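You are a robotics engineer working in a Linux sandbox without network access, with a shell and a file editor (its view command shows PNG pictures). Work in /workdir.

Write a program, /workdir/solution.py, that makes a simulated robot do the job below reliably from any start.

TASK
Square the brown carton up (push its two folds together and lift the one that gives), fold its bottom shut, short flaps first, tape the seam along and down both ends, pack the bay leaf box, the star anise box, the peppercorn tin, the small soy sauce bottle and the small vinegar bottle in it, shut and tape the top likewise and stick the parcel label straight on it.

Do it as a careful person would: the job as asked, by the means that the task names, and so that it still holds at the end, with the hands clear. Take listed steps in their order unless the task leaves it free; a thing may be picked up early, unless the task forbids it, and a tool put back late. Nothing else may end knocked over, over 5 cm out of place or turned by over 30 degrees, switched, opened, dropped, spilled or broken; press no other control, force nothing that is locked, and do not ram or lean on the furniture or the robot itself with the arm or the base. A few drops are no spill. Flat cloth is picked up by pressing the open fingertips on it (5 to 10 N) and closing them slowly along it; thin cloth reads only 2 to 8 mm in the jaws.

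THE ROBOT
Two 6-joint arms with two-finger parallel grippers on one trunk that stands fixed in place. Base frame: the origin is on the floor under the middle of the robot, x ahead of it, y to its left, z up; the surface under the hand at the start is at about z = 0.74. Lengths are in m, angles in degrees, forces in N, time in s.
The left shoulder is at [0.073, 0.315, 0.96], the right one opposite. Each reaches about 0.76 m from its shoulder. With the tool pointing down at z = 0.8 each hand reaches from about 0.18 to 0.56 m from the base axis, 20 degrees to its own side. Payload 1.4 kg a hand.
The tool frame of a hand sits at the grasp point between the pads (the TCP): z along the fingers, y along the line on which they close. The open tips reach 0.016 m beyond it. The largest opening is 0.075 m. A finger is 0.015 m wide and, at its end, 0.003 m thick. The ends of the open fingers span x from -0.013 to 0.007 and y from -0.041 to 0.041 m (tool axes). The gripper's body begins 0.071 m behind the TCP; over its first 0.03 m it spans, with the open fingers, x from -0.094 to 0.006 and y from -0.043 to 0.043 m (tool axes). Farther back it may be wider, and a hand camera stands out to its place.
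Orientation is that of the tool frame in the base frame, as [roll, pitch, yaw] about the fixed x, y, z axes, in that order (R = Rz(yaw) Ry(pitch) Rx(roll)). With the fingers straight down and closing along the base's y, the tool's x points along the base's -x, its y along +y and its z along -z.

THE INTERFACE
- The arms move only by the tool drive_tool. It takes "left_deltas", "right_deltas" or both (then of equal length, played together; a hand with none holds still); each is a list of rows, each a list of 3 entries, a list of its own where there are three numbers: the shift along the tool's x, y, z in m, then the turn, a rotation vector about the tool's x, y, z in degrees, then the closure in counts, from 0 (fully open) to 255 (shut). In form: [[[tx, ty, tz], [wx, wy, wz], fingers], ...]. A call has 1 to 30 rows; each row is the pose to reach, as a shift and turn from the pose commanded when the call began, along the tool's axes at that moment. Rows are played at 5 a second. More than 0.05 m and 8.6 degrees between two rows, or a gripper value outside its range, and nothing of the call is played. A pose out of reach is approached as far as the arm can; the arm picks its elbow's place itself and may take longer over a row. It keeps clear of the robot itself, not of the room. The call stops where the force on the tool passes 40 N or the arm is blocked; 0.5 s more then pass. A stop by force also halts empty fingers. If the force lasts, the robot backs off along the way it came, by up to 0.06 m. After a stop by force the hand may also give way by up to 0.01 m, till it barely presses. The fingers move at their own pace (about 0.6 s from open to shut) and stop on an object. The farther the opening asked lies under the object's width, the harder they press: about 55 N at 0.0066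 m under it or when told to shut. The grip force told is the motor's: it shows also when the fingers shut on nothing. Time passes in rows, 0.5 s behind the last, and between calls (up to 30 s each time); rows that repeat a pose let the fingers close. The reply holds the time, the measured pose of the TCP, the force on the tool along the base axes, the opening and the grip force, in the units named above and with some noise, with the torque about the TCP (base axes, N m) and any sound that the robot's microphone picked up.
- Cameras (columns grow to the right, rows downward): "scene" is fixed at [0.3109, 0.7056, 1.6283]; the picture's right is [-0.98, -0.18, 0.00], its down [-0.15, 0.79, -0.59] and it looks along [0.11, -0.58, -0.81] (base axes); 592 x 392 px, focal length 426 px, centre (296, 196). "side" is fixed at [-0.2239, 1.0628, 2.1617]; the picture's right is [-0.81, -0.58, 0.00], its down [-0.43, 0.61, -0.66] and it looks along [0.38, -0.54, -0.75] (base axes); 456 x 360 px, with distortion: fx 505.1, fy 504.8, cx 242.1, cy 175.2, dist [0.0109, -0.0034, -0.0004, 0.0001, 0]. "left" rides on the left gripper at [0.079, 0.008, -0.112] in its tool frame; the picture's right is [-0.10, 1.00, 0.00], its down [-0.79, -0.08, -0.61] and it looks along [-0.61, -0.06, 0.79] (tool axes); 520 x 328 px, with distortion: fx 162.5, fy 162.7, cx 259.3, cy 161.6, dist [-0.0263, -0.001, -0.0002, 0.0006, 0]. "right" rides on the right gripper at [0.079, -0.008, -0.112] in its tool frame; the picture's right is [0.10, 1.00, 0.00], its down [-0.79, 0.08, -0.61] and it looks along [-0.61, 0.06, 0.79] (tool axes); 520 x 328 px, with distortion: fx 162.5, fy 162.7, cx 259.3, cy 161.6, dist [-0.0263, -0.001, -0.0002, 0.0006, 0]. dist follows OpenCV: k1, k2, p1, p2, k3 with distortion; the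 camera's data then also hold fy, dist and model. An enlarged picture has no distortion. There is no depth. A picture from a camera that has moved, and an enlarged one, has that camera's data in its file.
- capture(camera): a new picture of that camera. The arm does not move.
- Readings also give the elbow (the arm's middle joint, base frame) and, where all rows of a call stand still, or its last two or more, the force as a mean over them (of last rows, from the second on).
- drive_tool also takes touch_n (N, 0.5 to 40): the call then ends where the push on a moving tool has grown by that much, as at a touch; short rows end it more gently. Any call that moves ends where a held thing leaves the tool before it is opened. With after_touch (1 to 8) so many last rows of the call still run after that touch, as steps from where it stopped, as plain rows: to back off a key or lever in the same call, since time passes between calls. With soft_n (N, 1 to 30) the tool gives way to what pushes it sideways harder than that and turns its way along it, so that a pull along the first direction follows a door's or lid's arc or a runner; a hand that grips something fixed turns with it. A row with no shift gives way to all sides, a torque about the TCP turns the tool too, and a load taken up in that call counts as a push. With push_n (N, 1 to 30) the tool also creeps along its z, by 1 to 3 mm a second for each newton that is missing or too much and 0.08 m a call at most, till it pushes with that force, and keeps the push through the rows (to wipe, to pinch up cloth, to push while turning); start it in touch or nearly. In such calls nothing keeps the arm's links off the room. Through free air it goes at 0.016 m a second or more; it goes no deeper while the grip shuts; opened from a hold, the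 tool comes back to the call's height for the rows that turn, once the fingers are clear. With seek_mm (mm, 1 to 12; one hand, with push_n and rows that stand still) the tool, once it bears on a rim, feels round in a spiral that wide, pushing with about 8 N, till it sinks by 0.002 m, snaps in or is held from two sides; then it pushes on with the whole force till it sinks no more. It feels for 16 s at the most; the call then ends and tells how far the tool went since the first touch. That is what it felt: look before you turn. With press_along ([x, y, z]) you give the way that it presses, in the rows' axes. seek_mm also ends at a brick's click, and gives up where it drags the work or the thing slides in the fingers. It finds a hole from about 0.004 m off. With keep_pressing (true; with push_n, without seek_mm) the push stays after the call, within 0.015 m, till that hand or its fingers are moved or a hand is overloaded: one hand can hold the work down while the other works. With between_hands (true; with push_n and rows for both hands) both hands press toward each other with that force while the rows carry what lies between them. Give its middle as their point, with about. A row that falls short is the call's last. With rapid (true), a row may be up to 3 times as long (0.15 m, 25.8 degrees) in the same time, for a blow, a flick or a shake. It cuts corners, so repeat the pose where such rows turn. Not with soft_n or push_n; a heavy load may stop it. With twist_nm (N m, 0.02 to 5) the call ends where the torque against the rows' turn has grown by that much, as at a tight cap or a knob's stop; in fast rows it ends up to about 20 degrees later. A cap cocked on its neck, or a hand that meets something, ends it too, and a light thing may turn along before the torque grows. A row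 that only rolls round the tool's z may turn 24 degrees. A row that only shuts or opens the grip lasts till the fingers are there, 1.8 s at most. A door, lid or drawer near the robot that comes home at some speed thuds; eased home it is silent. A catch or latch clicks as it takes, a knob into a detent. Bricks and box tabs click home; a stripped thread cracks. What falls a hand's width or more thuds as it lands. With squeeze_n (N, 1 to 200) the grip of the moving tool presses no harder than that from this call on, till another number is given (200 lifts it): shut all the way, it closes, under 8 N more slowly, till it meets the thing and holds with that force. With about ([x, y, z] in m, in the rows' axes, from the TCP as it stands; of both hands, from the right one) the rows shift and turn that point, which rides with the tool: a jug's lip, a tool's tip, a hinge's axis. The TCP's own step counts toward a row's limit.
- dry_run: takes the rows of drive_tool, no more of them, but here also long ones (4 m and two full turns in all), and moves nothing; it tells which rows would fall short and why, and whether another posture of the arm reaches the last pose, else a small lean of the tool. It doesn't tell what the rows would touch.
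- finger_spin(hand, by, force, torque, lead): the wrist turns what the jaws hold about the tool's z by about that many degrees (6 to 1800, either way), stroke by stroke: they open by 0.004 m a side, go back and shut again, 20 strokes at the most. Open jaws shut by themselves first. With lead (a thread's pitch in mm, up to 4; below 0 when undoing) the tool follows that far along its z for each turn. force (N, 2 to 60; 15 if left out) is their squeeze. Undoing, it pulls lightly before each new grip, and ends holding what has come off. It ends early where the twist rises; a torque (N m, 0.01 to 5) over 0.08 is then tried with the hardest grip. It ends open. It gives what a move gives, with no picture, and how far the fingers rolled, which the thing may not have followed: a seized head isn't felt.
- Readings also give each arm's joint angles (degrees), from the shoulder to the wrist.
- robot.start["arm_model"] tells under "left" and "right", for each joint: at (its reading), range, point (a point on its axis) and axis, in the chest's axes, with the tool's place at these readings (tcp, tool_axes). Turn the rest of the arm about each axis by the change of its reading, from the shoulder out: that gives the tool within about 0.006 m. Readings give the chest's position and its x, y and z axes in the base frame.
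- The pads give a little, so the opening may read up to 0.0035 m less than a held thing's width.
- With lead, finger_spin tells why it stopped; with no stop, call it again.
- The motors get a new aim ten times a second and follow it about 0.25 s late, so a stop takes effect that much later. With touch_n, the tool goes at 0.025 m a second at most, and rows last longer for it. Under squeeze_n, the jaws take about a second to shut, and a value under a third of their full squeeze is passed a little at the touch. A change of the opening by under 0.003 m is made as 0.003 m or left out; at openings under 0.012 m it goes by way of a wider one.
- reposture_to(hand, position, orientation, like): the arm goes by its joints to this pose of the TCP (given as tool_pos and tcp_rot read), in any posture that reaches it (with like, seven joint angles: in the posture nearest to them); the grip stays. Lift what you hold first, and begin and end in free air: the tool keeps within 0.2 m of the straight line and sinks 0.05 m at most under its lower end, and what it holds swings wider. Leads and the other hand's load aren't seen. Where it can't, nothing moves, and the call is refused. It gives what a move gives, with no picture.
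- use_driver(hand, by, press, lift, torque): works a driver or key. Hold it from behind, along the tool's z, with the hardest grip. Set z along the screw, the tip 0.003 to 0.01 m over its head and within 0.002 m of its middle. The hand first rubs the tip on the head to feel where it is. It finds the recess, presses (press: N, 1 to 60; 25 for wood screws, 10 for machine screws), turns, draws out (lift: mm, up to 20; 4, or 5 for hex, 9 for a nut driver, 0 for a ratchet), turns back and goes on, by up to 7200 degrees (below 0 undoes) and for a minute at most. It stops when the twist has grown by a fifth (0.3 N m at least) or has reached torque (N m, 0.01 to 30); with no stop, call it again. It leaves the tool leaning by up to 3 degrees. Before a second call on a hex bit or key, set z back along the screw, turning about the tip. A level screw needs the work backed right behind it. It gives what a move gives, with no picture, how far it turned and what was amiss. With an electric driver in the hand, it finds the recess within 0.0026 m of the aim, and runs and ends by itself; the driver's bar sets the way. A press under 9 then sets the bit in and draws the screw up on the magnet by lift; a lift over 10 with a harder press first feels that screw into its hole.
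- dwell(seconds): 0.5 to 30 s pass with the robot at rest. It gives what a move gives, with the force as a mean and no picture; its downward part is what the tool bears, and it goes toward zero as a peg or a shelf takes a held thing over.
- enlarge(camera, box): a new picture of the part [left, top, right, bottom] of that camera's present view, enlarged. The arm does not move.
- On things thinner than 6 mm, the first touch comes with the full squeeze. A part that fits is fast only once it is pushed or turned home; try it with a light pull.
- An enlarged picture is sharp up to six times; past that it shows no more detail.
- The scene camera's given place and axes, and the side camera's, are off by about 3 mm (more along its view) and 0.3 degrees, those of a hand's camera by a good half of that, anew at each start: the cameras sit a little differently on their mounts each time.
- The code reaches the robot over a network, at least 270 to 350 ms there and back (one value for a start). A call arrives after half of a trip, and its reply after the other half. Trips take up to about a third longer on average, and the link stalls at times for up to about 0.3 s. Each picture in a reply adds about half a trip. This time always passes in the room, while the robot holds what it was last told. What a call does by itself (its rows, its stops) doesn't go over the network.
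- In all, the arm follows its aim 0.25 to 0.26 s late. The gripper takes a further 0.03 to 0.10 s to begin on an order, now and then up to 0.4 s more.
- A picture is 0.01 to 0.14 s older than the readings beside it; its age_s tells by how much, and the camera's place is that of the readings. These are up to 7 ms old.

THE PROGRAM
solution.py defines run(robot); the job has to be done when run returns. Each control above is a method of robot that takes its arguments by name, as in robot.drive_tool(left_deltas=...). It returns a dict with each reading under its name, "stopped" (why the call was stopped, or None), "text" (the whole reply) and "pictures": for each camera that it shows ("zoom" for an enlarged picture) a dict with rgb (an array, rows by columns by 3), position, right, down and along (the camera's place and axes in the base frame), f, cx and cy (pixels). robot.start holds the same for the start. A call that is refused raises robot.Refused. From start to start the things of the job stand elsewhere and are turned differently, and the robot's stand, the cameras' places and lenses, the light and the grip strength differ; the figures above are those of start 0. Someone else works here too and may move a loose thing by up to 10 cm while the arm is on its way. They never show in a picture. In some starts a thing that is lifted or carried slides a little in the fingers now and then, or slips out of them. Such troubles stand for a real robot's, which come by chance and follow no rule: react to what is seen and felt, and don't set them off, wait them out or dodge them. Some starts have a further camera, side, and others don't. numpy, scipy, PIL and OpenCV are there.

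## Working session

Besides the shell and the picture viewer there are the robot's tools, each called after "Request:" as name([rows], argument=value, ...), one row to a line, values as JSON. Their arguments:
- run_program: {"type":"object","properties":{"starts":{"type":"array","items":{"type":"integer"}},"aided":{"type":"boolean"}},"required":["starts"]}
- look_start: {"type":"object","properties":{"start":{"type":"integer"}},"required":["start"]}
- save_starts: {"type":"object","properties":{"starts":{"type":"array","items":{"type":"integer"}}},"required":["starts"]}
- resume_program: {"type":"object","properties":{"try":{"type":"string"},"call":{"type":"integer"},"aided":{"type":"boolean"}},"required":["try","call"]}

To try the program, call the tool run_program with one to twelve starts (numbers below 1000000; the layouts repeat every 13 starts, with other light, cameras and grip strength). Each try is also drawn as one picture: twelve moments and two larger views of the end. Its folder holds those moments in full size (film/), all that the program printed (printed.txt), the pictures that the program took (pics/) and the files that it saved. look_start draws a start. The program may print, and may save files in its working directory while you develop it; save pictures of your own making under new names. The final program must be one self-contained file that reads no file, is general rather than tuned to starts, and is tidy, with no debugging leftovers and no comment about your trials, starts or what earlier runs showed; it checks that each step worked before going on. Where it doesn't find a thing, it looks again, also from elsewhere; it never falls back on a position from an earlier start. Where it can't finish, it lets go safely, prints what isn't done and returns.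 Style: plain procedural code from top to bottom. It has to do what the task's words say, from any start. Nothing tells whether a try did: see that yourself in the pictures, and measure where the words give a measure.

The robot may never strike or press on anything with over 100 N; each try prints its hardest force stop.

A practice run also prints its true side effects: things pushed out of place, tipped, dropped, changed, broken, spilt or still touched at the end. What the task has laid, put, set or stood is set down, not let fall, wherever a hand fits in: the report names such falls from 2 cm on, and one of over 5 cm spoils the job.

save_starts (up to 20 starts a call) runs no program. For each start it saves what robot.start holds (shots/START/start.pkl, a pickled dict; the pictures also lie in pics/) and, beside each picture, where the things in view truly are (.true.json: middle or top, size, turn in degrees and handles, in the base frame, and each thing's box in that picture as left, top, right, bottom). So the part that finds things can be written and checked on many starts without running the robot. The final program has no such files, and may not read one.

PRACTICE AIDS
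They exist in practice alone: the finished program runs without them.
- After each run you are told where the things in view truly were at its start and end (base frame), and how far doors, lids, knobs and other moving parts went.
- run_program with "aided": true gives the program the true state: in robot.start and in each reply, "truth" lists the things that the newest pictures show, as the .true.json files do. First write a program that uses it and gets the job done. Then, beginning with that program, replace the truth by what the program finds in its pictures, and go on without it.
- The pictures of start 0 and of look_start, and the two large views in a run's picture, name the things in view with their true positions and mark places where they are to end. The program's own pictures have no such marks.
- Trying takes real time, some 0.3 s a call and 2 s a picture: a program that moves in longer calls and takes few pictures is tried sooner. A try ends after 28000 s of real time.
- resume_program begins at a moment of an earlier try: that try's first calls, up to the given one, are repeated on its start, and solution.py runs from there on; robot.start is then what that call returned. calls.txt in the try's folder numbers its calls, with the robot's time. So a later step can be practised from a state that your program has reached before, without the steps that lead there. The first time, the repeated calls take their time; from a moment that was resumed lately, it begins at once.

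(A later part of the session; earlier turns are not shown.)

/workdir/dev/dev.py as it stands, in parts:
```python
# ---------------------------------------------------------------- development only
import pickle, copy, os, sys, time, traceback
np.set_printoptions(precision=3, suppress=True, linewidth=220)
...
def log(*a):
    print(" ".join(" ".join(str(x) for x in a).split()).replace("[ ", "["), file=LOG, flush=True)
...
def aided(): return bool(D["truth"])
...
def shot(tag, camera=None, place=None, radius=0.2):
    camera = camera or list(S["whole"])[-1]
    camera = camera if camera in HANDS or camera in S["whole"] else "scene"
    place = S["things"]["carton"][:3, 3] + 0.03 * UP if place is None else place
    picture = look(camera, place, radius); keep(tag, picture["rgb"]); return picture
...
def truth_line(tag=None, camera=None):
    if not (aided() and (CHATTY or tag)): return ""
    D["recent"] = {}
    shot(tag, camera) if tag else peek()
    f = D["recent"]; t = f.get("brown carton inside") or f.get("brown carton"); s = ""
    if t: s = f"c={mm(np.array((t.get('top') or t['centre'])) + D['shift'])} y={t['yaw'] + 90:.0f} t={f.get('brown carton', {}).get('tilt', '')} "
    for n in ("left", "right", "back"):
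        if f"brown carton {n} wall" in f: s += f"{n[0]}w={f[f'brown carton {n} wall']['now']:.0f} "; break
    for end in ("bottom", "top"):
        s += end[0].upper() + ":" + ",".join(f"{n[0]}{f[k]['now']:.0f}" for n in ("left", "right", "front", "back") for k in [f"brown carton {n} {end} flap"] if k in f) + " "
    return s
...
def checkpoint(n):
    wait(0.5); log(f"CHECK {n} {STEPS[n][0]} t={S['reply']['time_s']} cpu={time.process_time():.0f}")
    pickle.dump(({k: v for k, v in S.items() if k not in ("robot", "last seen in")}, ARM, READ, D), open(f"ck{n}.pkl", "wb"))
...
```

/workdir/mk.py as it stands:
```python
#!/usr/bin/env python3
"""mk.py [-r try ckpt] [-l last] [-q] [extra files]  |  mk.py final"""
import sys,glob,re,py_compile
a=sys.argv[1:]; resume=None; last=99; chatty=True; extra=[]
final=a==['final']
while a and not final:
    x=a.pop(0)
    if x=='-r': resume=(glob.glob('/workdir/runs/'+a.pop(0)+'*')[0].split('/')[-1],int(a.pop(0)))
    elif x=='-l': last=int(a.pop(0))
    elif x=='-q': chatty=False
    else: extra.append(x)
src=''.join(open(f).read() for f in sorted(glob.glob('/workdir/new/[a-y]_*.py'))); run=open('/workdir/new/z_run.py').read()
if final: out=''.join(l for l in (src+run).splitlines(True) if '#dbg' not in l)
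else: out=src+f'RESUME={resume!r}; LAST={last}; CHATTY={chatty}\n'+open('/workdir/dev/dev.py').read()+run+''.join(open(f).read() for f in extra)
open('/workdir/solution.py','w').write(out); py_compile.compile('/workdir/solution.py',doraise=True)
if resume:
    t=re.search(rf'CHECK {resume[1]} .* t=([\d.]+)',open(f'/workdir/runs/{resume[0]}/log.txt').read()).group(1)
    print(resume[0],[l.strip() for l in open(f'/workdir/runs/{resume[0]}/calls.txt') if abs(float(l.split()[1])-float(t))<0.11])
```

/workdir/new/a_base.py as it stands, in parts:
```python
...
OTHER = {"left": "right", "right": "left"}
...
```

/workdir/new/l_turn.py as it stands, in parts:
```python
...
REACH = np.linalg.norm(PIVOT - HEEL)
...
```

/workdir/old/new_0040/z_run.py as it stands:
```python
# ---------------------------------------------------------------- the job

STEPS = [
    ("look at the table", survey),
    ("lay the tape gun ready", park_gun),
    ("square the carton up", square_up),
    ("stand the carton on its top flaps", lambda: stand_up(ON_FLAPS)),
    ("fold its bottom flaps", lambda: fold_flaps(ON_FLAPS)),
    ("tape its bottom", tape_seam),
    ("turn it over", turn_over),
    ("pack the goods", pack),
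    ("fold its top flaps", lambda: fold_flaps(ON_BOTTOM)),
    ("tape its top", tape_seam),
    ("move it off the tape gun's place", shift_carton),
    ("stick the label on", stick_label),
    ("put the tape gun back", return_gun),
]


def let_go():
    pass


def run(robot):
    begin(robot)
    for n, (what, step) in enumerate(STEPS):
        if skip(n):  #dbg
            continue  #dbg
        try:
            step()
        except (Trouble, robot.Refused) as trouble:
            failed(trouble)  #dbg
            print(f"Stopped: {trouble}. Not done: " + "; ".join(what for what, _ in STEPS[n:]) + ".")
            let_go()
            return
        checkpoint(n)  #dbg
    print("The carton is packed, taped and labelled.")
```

View /workdir/runs/097_start1/film.png

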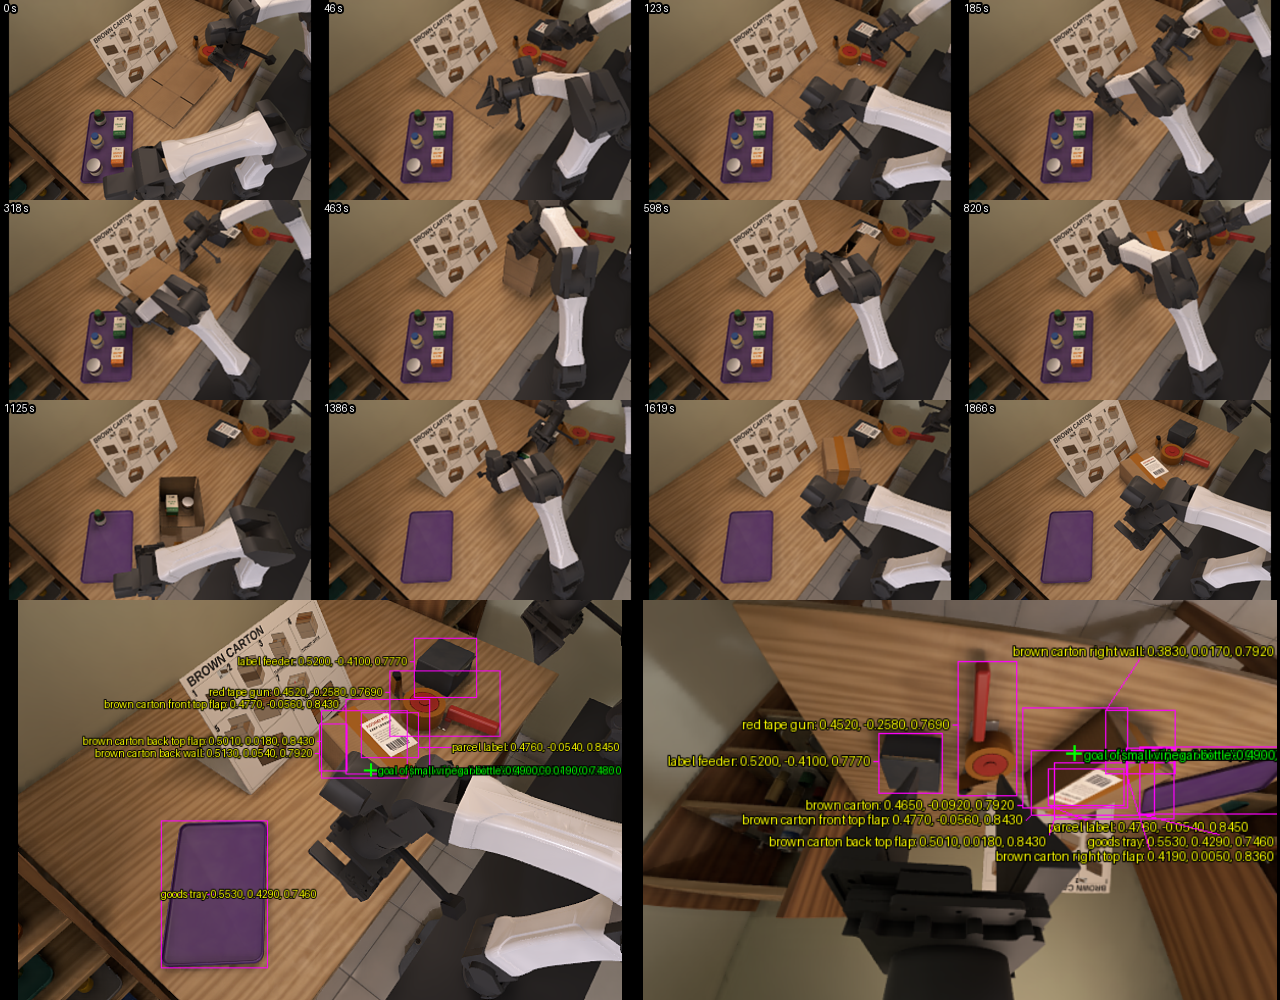

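View /workdir/tmp/m3.jpg

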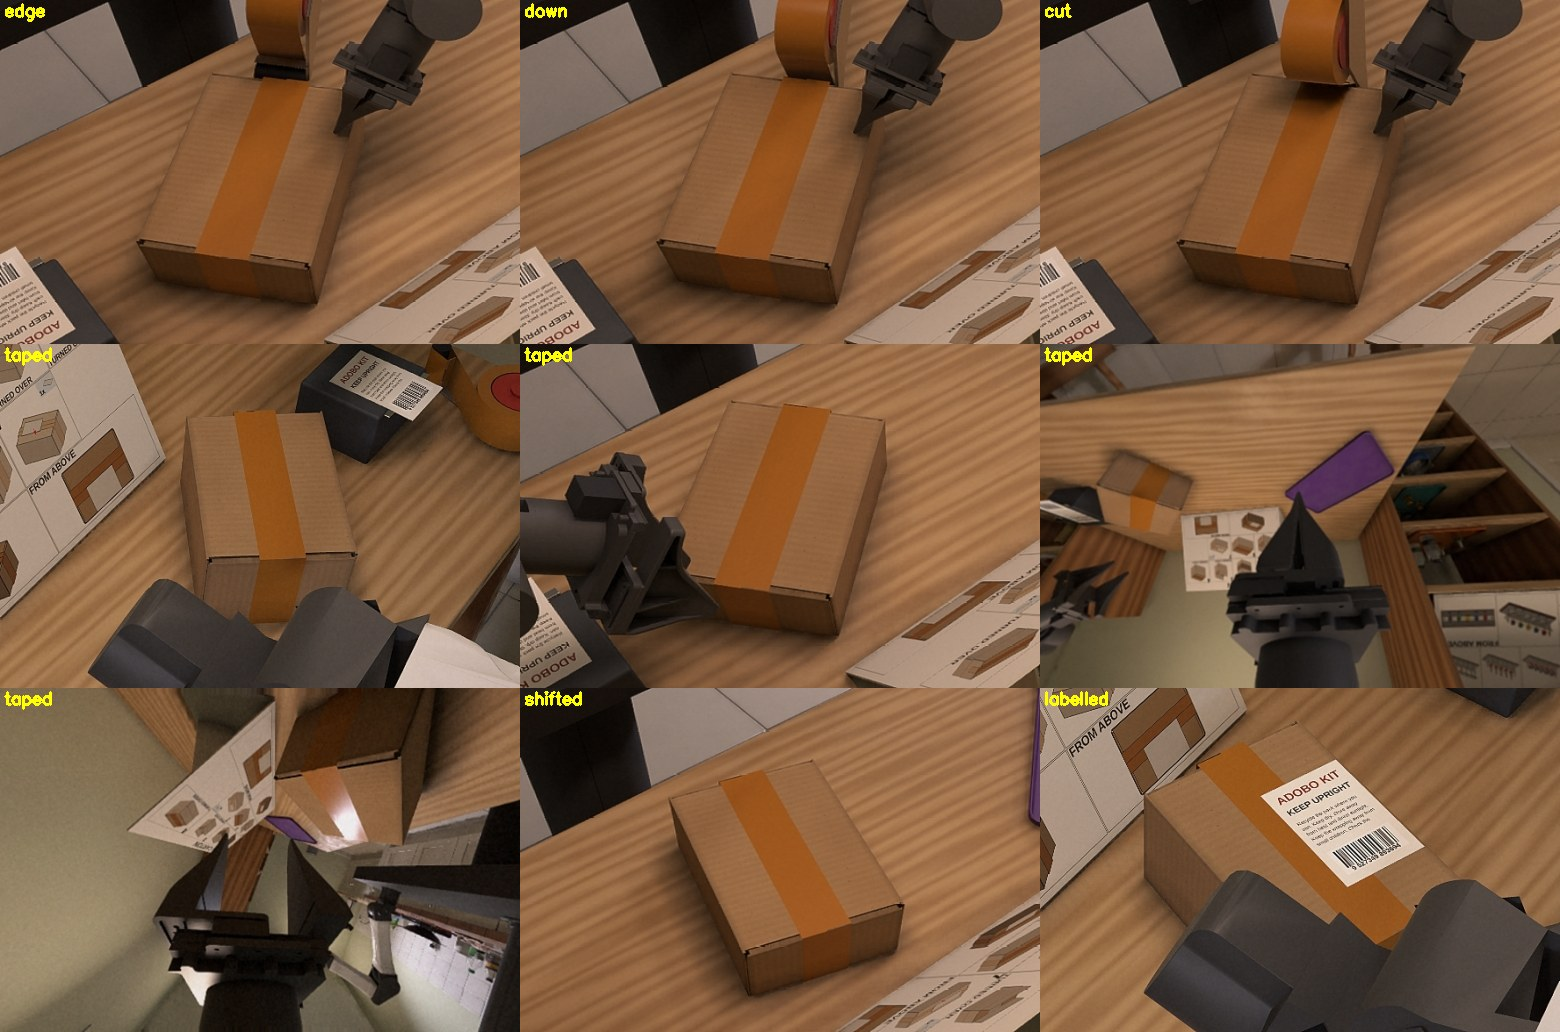

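```bash
cd /workdir; nproc; free -g | head -2; for d in runs/09[2-7]*; do echo $d $(stat -c %y $d/solution.py | cut -c12-19) $(stat -c %y $d/calls.txt | cut -c12-19) $(stat -c %y $d/log.txt 2>/dev/null| cut -c12-19) $(tail -1 $d/calls.txt | cut -c1-30); done; for i in 0 1 2 3 4 5 6 7 8 9 10 11 12 13; do stat -c %y runs/097_start1/ck$i.pkl | cut -c12-19; done | xargs; awk '{print $3}' runs/097_start1/calls.txt | sort | uniq -c
```

```text
2
               total        used        free      shared  buff/cache   available
Mem:               3           0           2           0           1           3
runs/092_start2 23:56:00 00:00:00 00:02:20 169 279.2 s drive_tool
runs/092_start4 23:56:00 00:00:00 00:01:07 135 224.7 s drive_tool
runs/092_start5 23:56:00 00:00:00 00:01:55 138 253.4 s drive_tool
runs/093_start110 00:03:47 00:00:00 00:05:02 30 45.5 s enlarge
runs/093_start2 00:03:43 00:00:00 00:10:34 139 232.4 s drive_tool
runs/093_start215 00:03:48 00:00:00 00:10:07 135 238.1 s drive_tool
runs/093_start320 00:04:16 00:00:00 00:11:35 137 265.1 s drive_tool
runs/093_start425 00:03:48 00:00:00 00:10:29 135 233.7 s drive_tool
runs/093_start530 00:04:23 00:00:00 00:10:58 139 244.9 s drive_tool
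runs/094_start0 00:23:18 00:00:00 00:24:53 171 74.5 s dry_run
runs/095_start0 00:27:39 00:00:00 1 25.7 s dwell
runs/096_start1 00:28:39 00:00:00 1 25.7 s dwell
runs/097_start1 01:17:48 00:00:00 02:18:38 909 1865.7 s dwell
01:20:22 01:21:02 01:27:48 01:29:10 01:36:33 01:42:39 01:48:01 01:56:17 02:05:31 02:12:23 02:13:45 02:15:22 02:17:43 02:18:38
    909 s
```

```bash
cd /workdir; python3 - <<'E'
import re
p='dev/dev.py'; s=open(p).read()
s=s.replace('''    if not (aided() and (CHATTY or tag)): return ""''','''    if tag and not aided(): shot(tag, camera)
    if not (aided() and (CHATTY or tag)): return ""''')
s=s.replace('''cpu={time.process_time():.0f}")''','''cpu={time.process_time():.0f} {time.strftime('%H:%M')} {resource.getrusage(0).ru_maxrss >> 10}MB")''').replace("import pickle, copy,","import resource, pickle, copy,")
open(p,'w').write(s)
E
cat > sum.sh <<'E'
#!/bin/bash
# sum.sh runno : what stands out in each start's log
for d in $(ls -d /workdir/runs/$1* | sort -V); do echo "== $(basename $d) $(grep CHECK $d/log.txt | tail -1)"
awk '/^CHECK/{n=$2+1} /FAILED|said|travel|REACH|UNCLEAR|OTHER WAY|fell short|last:/{print n": "$0}' $d/log.txt | cut -c1-${2:-200} | head -${3:-14}; grep -v 'is packed' $d/printed.txt | tail -4 | cut -c1-200; done; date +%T
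E
chmod +x sum.sh; ./mk.py -q
```

```text
(no output)
```

Request:
run_program(starts=[41,42,43,44,45,46], aided=true)

```text
start 41: the program ran to its end; ended at 253 s after 131 calls; force stops 1, the hardest at 40 N; side effects: none; picture: runs/098_start41/film.png
truly, at the start (base frame, m): brown carton middle [0.51, 0.1, 0.742], turned -90.0 degrees; bay leaf box middle [0.653, 0.414, 0.76], turned 132.0 degrees; brown carton inside top [0.465, 0.1, 0.818], turned -90.0 degrees; star anise box middle [0.556, 0.327, 0.764], turned 132.0 degrees; peppercorn tin middle [0.472, 0.36, 0.772], turned 132.0 degrees; small soy sauce bottle middle [0.625, 0.503, 0.784], turned 132.0 degrees; small vinegar bottle middle [0.548, 0.433, 0.784], turned 132.0 degrees; parcel label middle [0.477, -0.403, 0.815], turned -99.0 degrees; brown carton back bottom flap middle [0.421, -0.05, 0.751], turned to 0.0 degrees (shut 90.0, open 0.0); brown carton right bottom flap middle [0.425, -0.085, 0.744], turned to -0.0 degrees (shut 90.0, open 0.0); brown carton front bottom flap middle [0.421, 0.1, 0.742], turned to 0.0 degrees (shut 90.0, open 0.0); brown carton left bottom flap middle [0.425, 0.135, 0.748], turned to 0.0 degrees (shut 90.0, open 0.0); brown carton back wall middle [0.51, -0.05, 0.751], turned to 178.0 degrees (shut 90.0, open 0.0); brown carton right wall middle [0.51, -0.085, 0.744], turned to 2.0 degrees (shut 90.0, open 0.0); goods tray middle [0.576, 0.402, 0.746], turned 132.0 degrees; brown carton left wall middle [0.51, 0.135, 0.748], turned to 2.0 degrees (shut 90.0, open 0.0)
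truly, at the end (base frame, m): brown carton middle [0.482, 0.106, 0.742], turned -86.0 degrees; bay leaf box middle [0.652, 0.414, 0.76], turned 132.0 degrees; brown carton inside top [0.438, 0.102, 0.818], turned -86.0 degrees; star anise box middle [0.556, 0.327, 0.764], turned 132.0 degrees; peppercorn tin middle [0.472, 0.36, 0.772], turned 132.0 degrees; small soy sauce bottle middle [0.625, 0.503, 0.784], turned 132.0 degrees; small vinegar bottle middle [0.548, 0.433, 0.784], turned 132.0 degrees; parcel label middle [0.477, -0.403, 0.815], turned -99.0 degrees; brown carton front bottom flap middle [0.394, 0.099, 0.743], turned to 1.1 degrees (shut 90.0, open 0.0); brown carton left bottom flap middle [0.395, 0.141, 0.775], turned to 0.2 degrees (shut 90.0, open 0.0); brown carton back bottom flap middle [0.403, -0.038, 0.804], turned to 0.1 degrees (shut 90.0, open 0.0); brown carton left wall middle [0.479, 0.147, 0.775], turned to 23.1 degrees (shut 90.0, open 0.0); brown carton back wall middle [0.492, -0.032, 0.805], turned to 156.9 degrees (shut 90.0, open 0.0); brown carton left top flap middle [0.564, 0.153, 0.775], turned to 0.1 degrees (shut 90.0, open 0.0); brown carton back top flap middle [0.581, -0.026, 0.805], turned to 0.0 degrees (shut 90.0, open 0.0); brown carton front top flap middle [0.571, 0.112, 0.743], turned to 1.1 degrees (shut 90.0, open 0.0)
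truly, parts that move: brown carton back bottom flap turns from 90 (shut) to 0 (open) degrees: 0 at the start, 0 to 0.1 on the way, 0.1 at the end; brown carton right bottom flap turns from 90 (shut) to 0 (open) degrees: -0 at the start, -0.1 to -0 on the way, -0.1 at the end; brown carton front bottom flap turns from 90 (shut) to 0 (open) degrees: 0 at the start, 0 to 1.1 on the way, 1.1 at the end; brown carton left bottom flap turns from 90 (shut) to 0 (open) degrees: 0 at the start, 0 to 0.2 on the way, 0.2 at the end; brown carton back wall turns from 90 (shut) to 0 (open) degrees: 178 at the start, 96.2 to 178 on the way, 156.9 at the end; brown carton right wall turns from 90 (shut) to 0 (open) degrees: 2 at the start, 2 to 83.8 on the way, 23.1 at the end; brown carton left wall turns from 90 (shut) to 0 (open) degrees: 2 at the start, 2 to 83.8 on the way, 23.1 at the end; brown carton left top flap turns from 90 (shut) to 0 (open) degrees: 0 at the start, 0 to 0.1 on the way, 0.1 at the end
Could not square the carton up: the arm stopped in row 18 (left hand): the force on the tool passed its limit at 40 N (the readings are from after the stop); the commanded pose is now the measured one.
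Could not square the carton up: the carton is not to be seen.
Not done: square the carton up; stand the carton on its top flaps; fold its bottom flaps; tape its bottom; turn it over; pack the goods; fold its top flaps; tape its top; move it off the tape gun's place; lay the label on it; press the label on; put the tape gun back.

start 42: the program ran to its end; ended at 206 s after 100 calls; force stops 2, the hardest at 46 N; side effects: padala label feed is still touched; picture: runs/098_start42/film.png
truly, at the start (base frame, m): brown carton middle [0.41, 0.2, 0.742], turned -90.0 degrees; bay leaf box middle [0.612, 0.527, 0.76], turned 118.0 degrees; brown carton inside top [0.365, 0.2, 0.818], turned -90.0 degrees; star anise box middle [0.497, 0.467, 0.764], turned 118.0 degrees; peppercorn tin middle [0.423, 0.521, 0.772], turned 118.0 degrees; small soy sauce bottle middle [0.609, 0.62, 0.784], turned 118.0 degrees; small vinegar bottle middle [0.516, 0.571, 0.784], turned 118.0 degrees; parcel label middle [0.444, -0.31, 0.815], turned -90.0 degrees; label feeder middle [0.47, -0.31, 0.777], turned -90.0 degrees; red tape gun middle [0.43, -0.16, 0.769], turned 0.0 degrees; brown carton right wall middle [0.41, 0.015, 0.744], turned to 2.0 degrees (shut 90.0, open 0.0); brown carton right bottom flap middle [0.325, 0.015, 0.744], turned to -0.0 degrees (shut 90.0, open 0.0); brown carton back wall middle [0.41, 0.05, 0.751], turned to 178.0 degrees (shut 90.0, open 0.0); brown carton back bottom flap middle [0.321, 0.05, 0.751], turned to 0.0 degrees (shut 90.0, open 0.0); brown carton back top flap middle [0.499, 0.05, 0.751], turned to 0.0 degrees (shut 90.0, open 0.0); brown carton left bottom flap middle [0.325, 0.235, 0.748], turned to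 0.0 degrees (shut 90.0, open 0.0)
truly, at the end (base frame, m): brown carton middle [0.41, 0.2, 0.742], turned -90.0 degrees; bay leaf box middle [0.612, 0.527, 0.76], turned 118.0 degrees; brown carton inside top [0.365, 0.2, 0.818], turned -90.0 degrees; star anise box middle [0.497, 0.467, 0.764], turned 118.0 degrees; peppercorn tin middle [0.423, 0.521, 0.772], turned 118.0 degrees; small soy sauce bottle middle [0.609, 0.62, 0.784], turned 118.0 degrees; small vinegar bottle middle [0.516, 0.571, 0.784], turned 118.0 degrees; parcel label middle [0.414, -0.367, 0.816], turned -91.0 degrees; label feeder middle [0.436, -0.359, 0.777], turned -86.0 degrees; red tape gun middle [0.512, -0.234, 0.769], turned 17.0 degrees; brown carton left bottom flap middle [0.325, 0.235, 0.748], turned to 0.0 degrees (shut 90.0, open 0.0); brown carton front bottom flap middle [0.321, 0.2, 0.742], turned to 0.0 degrees (shut 90.0, open 0.0); brown carton left wall middle [0.41, 0.235, 0.748], turned to 2.0 degrees (shut 90.0, open 0.0); brown carton right wall middle [0.41, 0.015, 0.744], turned to 2.0 degrees (shut 90.0, open 0.0); brown carton right top flap middle [0.495, 0.015, 0.744], turned to -0.0 degrees (shut 90.0, open 0.0); brown carton right bottom flap middle [0.325, 0.015, 0.744], turned to -0.0 degrees (shut 90.0, open 0.0)
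truly, parts that move: brown carton right wall turns from 90 (shut) to 0 (open) degrees: 2 at the start, 2 to 2 on the way, 2 at the end; brown carton right bottom flap turns from 90 (shut) to 0 (open) degrees: -0 at the start, -0 to -0 on the way, -0 at the end; brown carton back wall turns from 90 (shut) to 0 (open) degrees: 178 at the start, 178 to 178 on the way, 178 at the end; brown carton back bottom flap turns from 90 (shut) to 0 (open) degrees: 0 at the start, 0 to 0 on the way, 0 at the end; brown carton back top flap turns from 90 (shut) to 0 (open) degrees: 0 at the start, 0 to 0 on the way, 0 at the end; brown carton left bottom flap turns from 90 (shut) to 0 (open) degrees: 0 at the start, 0 to 0 on the way, 0 at the end; brown carton front bottom flap turns from 90 (shut) to 0 (open) degrees: 0 at the start, 0 to 0 on the way, 0 at the end; brown carton left wall turns from 90 (shut) to 0 (open) degrees: 2 at the start, 2 to 2 on the way, 2 at the end
Could not lay the tape gun ready: the arm stopped in row 3 (right hand): the force on the tool passed its limit at 40 N (the readings are from after the stop); the commanded pose is now the measured one.
Could not lay the tape gun ready: the arm stopped in row 3 (right hand): the force on the tool passed its limit at 46 N (the readings are from after the stop); the commanded pose is now the measured one.
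Not done: lay the tape gun ready; square the carton up; stand the carton on its top flaps; fold its bottom flaps; tape its bottom; turn it over; pack the goods; fold its top flaps; tape its top; move it off the tape gun's place; lay the label on it; press the label on; put the tape gun back.

start 43: the program ran to its end; ended at 803 s after 359 calls; force stops 0; side effects: padala carton back bottom is still touched; padala gun is still touched; picture: runs/098_start43/film.png
truly, at the start (base frame, m): brown carton middle [0.389, 0.051, 0.742], turned -87.0 degrees; bay leaf box middle [0.619, 0.267, 0.76], turned 63.0 degrees; brown carton inside top [0.345, 0.049, 0.818], turned -87.0 degrees; star anise box middle [0.503, 0.326, 0.764], turned 63.0 degrees; peppercorn tin middle [0.505, 0.417, 0.772], turned 63.0 degrees; small soy sauce bottle middle [0.693, 0.324, 0.784], turned 63.0 degrees; small vinegar bottle middle [0.599, 0.371, 0.784], turned 63.0 degrees; parcel label middle [0.423, -0.459, 0.815], turned -91.0 degrees; brown carton back bottom flap middle [0.308, -0.103, 0.751], turned to 0.0 degrees (shut 90.0, open 0.0); brown carton front bottom flap middle [0.3, 0.046, 0.742], turned to 0.0 degrees (shut 90.0, open 0.0); brown carton back wall middle [0.396, -0.099, 0.751], turned to 178.0 degrees (shut 90.0, open 0.0); brown carton left bottom flap middle [0.303, 0.082, 0.748], turned to 0.0 degrees (shut 90.0, open 0.0); brown carton left wall middle [0.388, 0.086, 0.748], turned to 2.0 degrees (shut 90.0, open 0.0); brown carton back top flap middle [0.485, -0.095, 0.751], turned to 0.0 degrees (shut 90.0, open 0.0); brown carton front top flap middle [0.478, 0.055, 0.742], turned to 0.0 degrees (shut 90.0, open 0.0); brown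 carton left top flap middle [0.472, 0.09, 0.748], turned to 0.0 degrees (shut 90.0, open 0.0)
truly, at the end (base frame, m): brown carton middle [0.37, -0.188, 0.866], turned -57.0 degrees; bay leaf box middle [0.619, 0.267, 0.76], turned 63.0 degrees; brown carton inside top [0.434, -0.146, 0.911], turned -57.0 degrees; star anise box middle [0.503, 0.326, 0.764], turned 63.0 degrees; peppercorn tin middle [0.505, 0.417, 0.772], turned 63.0 degrees; small soy sauce bottle middle [0.693, 0.324, 0.784], turned 63.0 degrees; small vinegar bottle middle [0.599, 0.371, 0.784], turned 63.0 degrees; parcel label middle [0.423, -0.459, 0.815], turned -91.0 degrees; brown carton left bottom flap middle [0.394, -0.088, 0.913], turned to 90.0 degrees (shut 90.0, open 0.0); red tape gun middle [0.749, -0.604, 0.927], turned -48.0 degrees; brown carton left wall middle [0.375, -0.055, 0.866], turned to 87.4 degrees (shut 90.0, open 0.0); brown carton back bottom flap middle [0.47, -0.131, 0.919], turned to 87.4 degrees (shut 90.0, open 0.0); brown carton back wall middle [0.502, -0.11, 0.866], turned to 92.6 degrees (shut 90.0, open 0.0); brown carton front bottom flap middle [0.402, -0.167, 0.917], turned to 90.1 degrees (shut 90.0, open 0.0); brown carton left top flap middle [0.375, -0.055, 0.782], turned to 0.0 degrees (shut 90.0, open 0.0); brown carton right bottom flap middle [0.478, -0.21, 0.913], turned to 89.8 degrees (shut 90.0, open 0.0)
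truly, parts that move: brown carton back bottom flap turns from 90 (shut) to 0 (open) degrees: 0 at the start, -0.9 to 90 on the way, 87.4 at the end; brown carton front bottom flap turns from 90 (shut) to 0 (open) degrees: 0 at the start, -0.7 to 90.3 on the way, 90.1 at the end; brown carton back wall turns from 90 (shut) to 0 (open) degrees: 178 at the start, 47.3 to 178 on the way, 92.6 at the end; brown carton left bottom flap turns from 90 (shut) to 0 (open) degrees: 0 at the start, -0.1 to 148.5 on the way, 90 at the end; brown carton left wall turns from 90 (shut) to 0 (open) degrees: 2 at the start, 2 to 132.7 on the way, 87.4 at the end; brown carton back top flap turns from 90 (shut) to 0 (open) degrees: 0 at the start, 0 to 1 on the way, 0.3 at the end; brown carton front top flap turns from 90 (shut) to 0 (open) degrees: 0 at the start, -0.9 to 1.5 on the way, 0.9 at the end; brown carton left top flap turns from 90 (shut) to 0 (open) degrees: 0 at the start, 0 to 0 on the way, 0 at the end
Could not tape its bottom: the arm stopped in row 4 (left hand): the arm was blocked (hand on something outside); the commanded pose is now the measured one.
Could not tape its bottom: the arm stopped in row 3 (right hand): the arm was blocked (hand on something outside); the commanded pose is now the measured one.
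Not done: tape its bottom; turn it over; pack the goods; fold its top flaps; tape its top; move it off the tape gun's place; lay the label on it; press the label on; put the tape gun back.

start 44: the program ran to its end; ended at 238 s after 127 calls; force stops 1, the hardest at 40 N; side effects: none; picture: runs/098_start44/film.png
truly, at the start (base frame, m): brown carton middle [0.398, 0.0, 0.742], turned -98.0 degrees; bay leaf box middle [0.588, 0.371, 0.76], turned 159.0 degrees; brown carton inside top [0.354, 0.007, 0.818], turned -98.0 degrees; star anise box middle [0.542, 0.249, 0.764], turned 159.0 degrees; peppercorn tin middle [0.451, 0.241, 0.772], turned 159.0 degrees; small soy sauce bottle middle [0.523, 0.438, 0.784], turned 159.0 degrees; small vinegar bottle middle [0.486, 0.34, 0.784], turned 159.0 degrees; parcel label middle [0.444, -0.51, 0.815], turned -90.0 degrees; brown carton back bottom flap middle [0.289, -0.135, 0.751], turned to 0.0 degrees (shut 90.0, open 0.0); brown carton front bottom flap middle [0.31, 0.013, 0.742], turned to 0.0 degrees (shut 90.0, open 0.0); brown carton back wall middle [0.377, -0.148, 0.751], turned to 178.0 degrees (shut 90.0, open 0.0); brown carton left bottom flap middle [0.319, 0.047, 0.748], turned to 0.0 degrees (shut 90.0, open 0.0); brown carton right wall middle [0.372, -0.183, 0.744], turned to 2.0 degrees (shut 90.0, open 0.0); brown carton left wall middle [0.403, 0.035, 0.748], turned to 2.0 degrees (shut 90.0, open 0.0); brown carton back top flap middle [0.465, -0.161, 0.751], turned to 0.0 degrees (shut 90.0, open 0.0); brown carton front top flap middle [0.486, -0.013, 0.742], turned to 0.0 degrees (shut 90.0, open 0.0)
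truly, at the end (base frame, m): brown carton middle [0.406, 0.059, 0.742], turned -103.0 degrees; bay leaf box middle [0.588, 0.371, 0.76], turned 159.0 degrees; brown carton inside top [0.362, 0.069, 0.818], turned -103.0 degrees; star anise box middle [0.542, 0.249, 0.764], turned 159.0 degrees; peppercorn tin middle [0.451, 0.241, 0.772], turned 159.0 degrees; small soy sauce bottle middle [0.523, 0.438, 0.784], turned 159.0 degrees; small vinegar bottle middle [0.486, 0.34, 0.784], turned 159.0 degrees; parcel label middle [0.444, -0.51, 0.815], turned -90.0 degrees; brown carton back top flap middle [0.462, -0.095, 0.804], turned to 0.1 degrees (shut 90.0, open 0.0); brown carton back wall middle [0.375, -0.075, 0.804], turned to 156.9 degrees (shut 90.0, open 0.0); brown carton right top flap middle [0.449, -0.135, 0.771], turned to -0.1 degrees (shut 90.0, open 0.0); brown carton right wall middle [0.366, -0.116, 0.771], turned to 23.1 degrees (shut 90.0, open 0.0); brown carton back bottom flap middle [0.289, -0.056, 0.804], turned to 0.1 degrees (shut 90.0, open 0.0); brown carton left wall middle [0.415, 0.1, 0.775], turned to 23.1 degrees (shut 90.0, open 0.0); brown carton left bottom flap middle [0.332, 0.119, 0.775], turned to -0.0 degrees (shut 90.0, open 0.0); brown carton right bottom flap middle [0.283, -0.097, 0.771], turned to -0.1 degrees (shut 90.0, open 0.0)
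truly, parts that move: brown carton back bottom flap turns from 90 (shut) to 0 (open) degrees: 0 at the start, 0 to 0.1 on the way, 0.1 at the end; brown carton front bottom flap turns from 90 (shut) to 0 (open) degrees: 0 at the start, 0 to 1.2 on the way, 1.2 at the end; brown carton back wall turns from 90 (shut) to 0 (open) degrees: 178 at the start, 104.6 to 178 on the way, 156.9 at the end; brown carton left bottom flap turns from 90 (shut) to 0 (open) degrees: 0 at the start, 0 to 0 on the way, -0 at the end; brown carton right wall turns from 90 (shut) to 0 (open) degrees: 2 at the start, 2 to 75.4 on the way, 23.1 at the end; brown carton left wall turns from 90 (shut) to 0 (open) degrees: 2 at the start, 2 to 75.4 on the way, 23.1 at the end; brown carton back top flap turns from 90 (shut) to 0 (open) degrees: 0 at the start, 0 to 0.1 on the way, 0.1 at the end; brown carton front top flap turns from 90 (shut) to 0 (open) degrees: 0 at the start, 0 to 1.1 on the way, 1.1 at the end
Could not square the carton up: the arm stopped in row 19 (left hand): the force on the tool passed its limit at 40 N (the readings are from after the stop); the commanded pose is now the measured one.
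Could not square the carton up: the carton is not to be seen.
Not done: square the carton up; stand the carton on its top flaps; fold its bottom flaps; tape its bottom; turn it over; pack the goods; fold its top flaps; tape its top; move it off the tape gun's place; lay the label on it; press the label on; put the tape gun back.

start 45: the program ran to its end; ended at 315 s after 191 calls; force stops 1, the hardest at 40 N; side effects: none; picture: runs/098_start45/film.png
truly, at the start (base frame, m): brown carton middle [0.407, -0.001, 0.742], turned -88.0 degrees; bay leaf box middle [0.612, 0.324, 0.76], turned 118.0 degrees; brown carton inside top [0.362, -0.002, 0.818], turned -88.0 degrees; star anise box middle [0.497, 0.263, 0.764], turned 118.0 degrees; peppercorn tin middle [0.423, 0.316, 0.772], turned 118.0 degrees; small soy sauce bottle middle [0.608, 0.417, 0.784], turned 118.0 degrees; small vinegar bottle middle [0.515, 0.368, 0.784], turned 118.0 degrees; parcel label middle [0.418, -0.51, 0.815], turned -83.0 degrees; brown carton back bottom flap middle [0.324, -0.154, 0.751], turned to 0.0 degrees (shut 90.0, open 0.0); brown carton front bottom flap middle [0.318, -0.004, 0.742], turned to 0.0 degrees (shut 90.0, open 0.0); brown carton left bottom flap middle [0.321, 0.031, 0.748], turned to 0.0 degrees (shut 90.0, open 0.0); brown carton back wall middle [0.412, -0.151, 0.751], turned to 178.0 degrees (shut 90.0, open 0.0); brown carton left wall middle [0.406, 0.034, 0.748], turned to 2.0 degrees (shut 90.0, open 0.0); brown carton back top flap middle [0.501, -0.147, 0.751], turned to 0.0 degrees (shut 90.0, open 0.0); brown carton front top flap middle [0.496, 0.002, 0.742], turned to 0.0 degrees (shut 90.0, open 0.0); brown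 carton left top flap middle [0.491, 0.037, 0.748], turned to 0.0 degrees (shut 90.0, open 0.0)
truly, at the end (base frame, m): brown carton middle [0.455, 0.081, 0.749], turned -100.0 degrees; bay leaf box middle [0.612, 0.324, 0.76], turned 118.0 degrees; brown carton inside top [0.41, 0.084, 0.825], turned -100.0 degrees; star anise box middle [0.497, 0.263, 0.764], turned 118.0 degrees; peppercorn tin middle [0.423, 0.316, 0.772], turned 118.0 degrees; small soy sauce bottle middle [0.608, 0.417, 0.784], turned 118.0 degrees; small vinegar bottle middle [0.515, 0.368, 0.784], turned 118.0 degrees; parcel label middle [0.418, -0.51, 0.815], turned -83.0 degrees; brown carton right top flap middle [0.506, -0.114, 0.763], turned to -0.1 degrees (shut 90.0, open 0.0); brown carton back top flap middle [0.516, -0.077, 0.796], turned to 0.0 degrees (shut 90.0, open 0.0); brown carton back wall middle [0.429, -0.061, 0.796], turned to 159.5 degrees (shut 90.0, open 0.0); brown carton left wall middle [0.461, 0.118, 0.782], turned to 20.5 degrees (shut 90.0, open 0.0); brown carton left top flap middle [0.545, 0.103, 0.782], turned to 0.1 degrees (shut 90.0, open 0.0); brown carton back bottom flap middle [0.342, -0.045, 0.796], turned to 0.1 degrees (shut 90.0, open 0.0); brown carton front top flap middle [0.542, 0.065, 0.749], turned to 0.2 degrees (shut 90.0, open 0.0); brown carton left bottom flap middle [0.378, 0.133, 0.781], turned to 0.2 degrees (shut 90.0, open 0.0)
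truly, parts that move: brown carton back bottom flap turns from 90 (shut) to 0 (open) degrees: 0 at the start, 0 to 0.1 on the way, 0.1 at the end; brown carton front bottom flap turns from 90 (shut) to 0 (open) degrees: 0 at the start, 0 to 0.8 on the way, 0.8 at the end; brown carton left bottom flap turns from 90 (shut) to 0 (open) degrees: 0 at the start, 0 to 0.2 on the way, 0.2 at the end; brown carton back wall turns from 90 (shut) to 0 (open) degrees: 178 at the start, 80.3 to 178 on the way, 159.5 at the end; brown carton left wall turns from 90 (shut) to 0 (open) degrees: 2 at the start, 2 to 99.7 on the way, 20.5 at the end; brown carton back top flap turns from 90 (shut) to 0 (open) degrees: 0 at the start, 0 to 0 on the way, 0 at the end; brown carton front top flap turns from 90 (shut) to 0 (open) degrees: 0 at the start, 0 to 0.2 on the way, 0.2 at the end; brown carton left top flap turns from 90 (shut) to 0 (open) degrees: 0 at the start, 0 to 0.1 on the way, 0.1 at the end
Could not square the carton up: the arm stopped in row 22 (left hand): the force on the tool passed its limit at 40 N (the readings are from after the stop); the commanded pose is now the measured one.
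Could not square the carton up: the carton is not to be seen.
Not done: square the carton up; stand the carton on its top flaps; fold its bottom flaps; tape its bottom; turn it over; pack the goods; fold its top flaps; tape its top; move it off the tape gun's place; lay the label on it; press the label on; put the tape gun back.

start 46: the program ran to its end; ended at 178 s after 79 calls; force stops 2, the hardest at 52 N; side effects: padala gun is still touched; padala label feed is still touched; picture: runs/098_start46/film.png
truly, at the start (base frame, m): brown carton middle [0.388, 0.051, 0.742], turned -91.0 degrees; bay leaf box middle [0.421, 0.314, 0.76], turned -1.0 degrees; brown carton inside top [0.343, 0.052, 0.818], turned -91.0 degrees; star anise box middle [0.423, 0.444, 0.764], turned -1.0 degrees; peppercorn tin middle [0.506, 0.482, 0.772], turned -1.0 degrees; small soy sauce bottle middle [0.505, 0.272, 0.784], turned -1.0 degrees; small vinegar bottle middle [0.506, 0.377, 0.784], turned -1.0 degrees; parcel label middle [0.421, -0.468, 0.815], turned -81.0 degrees; brown carton front bottom flap middle [0.299, 0.053, 0.742], turned to 0.0 degrees (shut 90.0, open 0.0); brown carton left bottom flap middle [0.303, 0.088, 0.748], turned to 0.0 degrees (shut 90.0, open 0.0); brown carton back bottom flap middle [0.296, -0.097, 0.751], turned to 0.0 degrees (shut 90.0, open 0.0); brown carton left wall middle [0.388, 0.086, 0.748], turned to 2.0 degrees (shut 90.0, open 0.0); brown carton back wall middle [0.385, -0.099, 0.751], turned to 178.0 degrees (shut 90.0, open 0.0); brown carton front top flap middle [0.476, 0.05, 0.742], turned to 0.0 degrees (shut 90.0, open 0.0); brown carton left top flap middle [0.473, 0.085, 0.748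], turned to 0.0 degrees (shut 90.0, open 0.0); brown carton back top flap middle [0.474, -0.1, 0.751], turned to 0.0 degrees (shut 90.0, open 0.0)
truly, at the end (base frame, m): brown carton middle [0.388, 0.051, 0.742], turned -91.0 degrees; bay leaf box middle [0.421, 0.314, 0.76], turned -1.0 degrees; brown carton inside top [0.343, 0.052, 0.818], turned -91.0 degrees; star anise box middle [0.423, 0.444, 0.764], turned -1.0 degrees; peppercorn tin middle [0.506, 0.482, 0.772], turned -1.0 degrees; small soy sauce bottle middle [0.505, 0.272, 0.784], turned -1.0 degrees; small vinegar bottle middle [0.506, 0.377, 0.784], turned -1.0 degrees; parcel label middle [0.434, -0.55, 0.815], turned -44.0 degrees; label feeder middle [0.452, -0.531, 0.777], turned -44.0 degrees; red tape gun middle [0.434, -0.434, 0.849], turned 41.0 degrees; goods tray middle [0.464, 0.378, 0.746], turned -1.0 degrees; brown carton left bottom flap middle [0.303, 0.088, 0.748], turned to 0.0 degrees (shut 90.0, open 0.0); brown carton right wall middle [0.385, -0.134, 0.744], turned to 2.0 degrees (shut 90.0, open 0.0); brown carton left wall middle [0.388, 0.086, 0.748], turned to 2.0 degrees (shut 90.0, open 0.0); brown carton right top flap middle [0.469, -0.135, 0.744], turned to -0.0 degrees (shut 90.0, open 0.0); brown carton right bottom flap middle [0.3, -0.132, 0.744], turned to -0.0 degrees (shut 90.0, open 0.0)
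truly, parts that move: brown carton front bottom flap turns from 90 (shut) to 0 (open) degrees: 0 at the start, 0 to 0 on the way, 0 at the end; brown carton left bottom flap turns from 90 (shut) to 0 (open) degrees: 0 at the start, 0 to 0 on the way, 0 at the end; brown carton back bottom flap turns from 90 (shut) to 0 (open) degrees: 0 at the start, 0 to 0 on the way, 0 at the end; brown carton left wall turns from 90 (shut) to 0 (open) degrees: 2 at the start, 2 to 2 on the way, 2 at the end; brown carton back wall turns from 90 (shut) to 0 (open) degrees: 178 at the start, 178 to 178 on the way, 178 at the end; brown carton front top flap turns from 90 (shut) to 0 (open) degrees: 0 at the start, 0 to 0 on the way, 0 at the end; brown carton left top flap turns from 90 (shut) to 0 (open) degrees: 0 at the start, 0 to 0 on the way, 0 at the end; brown carton back top flap turns from 90 (shut) to 0 (open) degrees: 0 at the start, 0 to 0 on the way, 0 at the end
Could not lay the tape gun ready: the arm stopped in row 4 (right hand): the force on the tool passed its limit at 52 N (the readings are from after the stop); the commanded pose is now the measured one.
Could not lay the tape gun ready: the arm stopped in row 4 (right hand): the force on the tool passed its limit at 47 N (the readings are from after the stop); the commanded pose is now the measured one.
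Not done: lay the tape gun ready; square the carton up; stand the carton on its top flaps; fold its bottom flaps; tape its bottom; turn it over; pack the goods; fold its top flaps; tape its top; move it off the tape gun's place; lay the label on it; press the label on; put the tape gun back.
```

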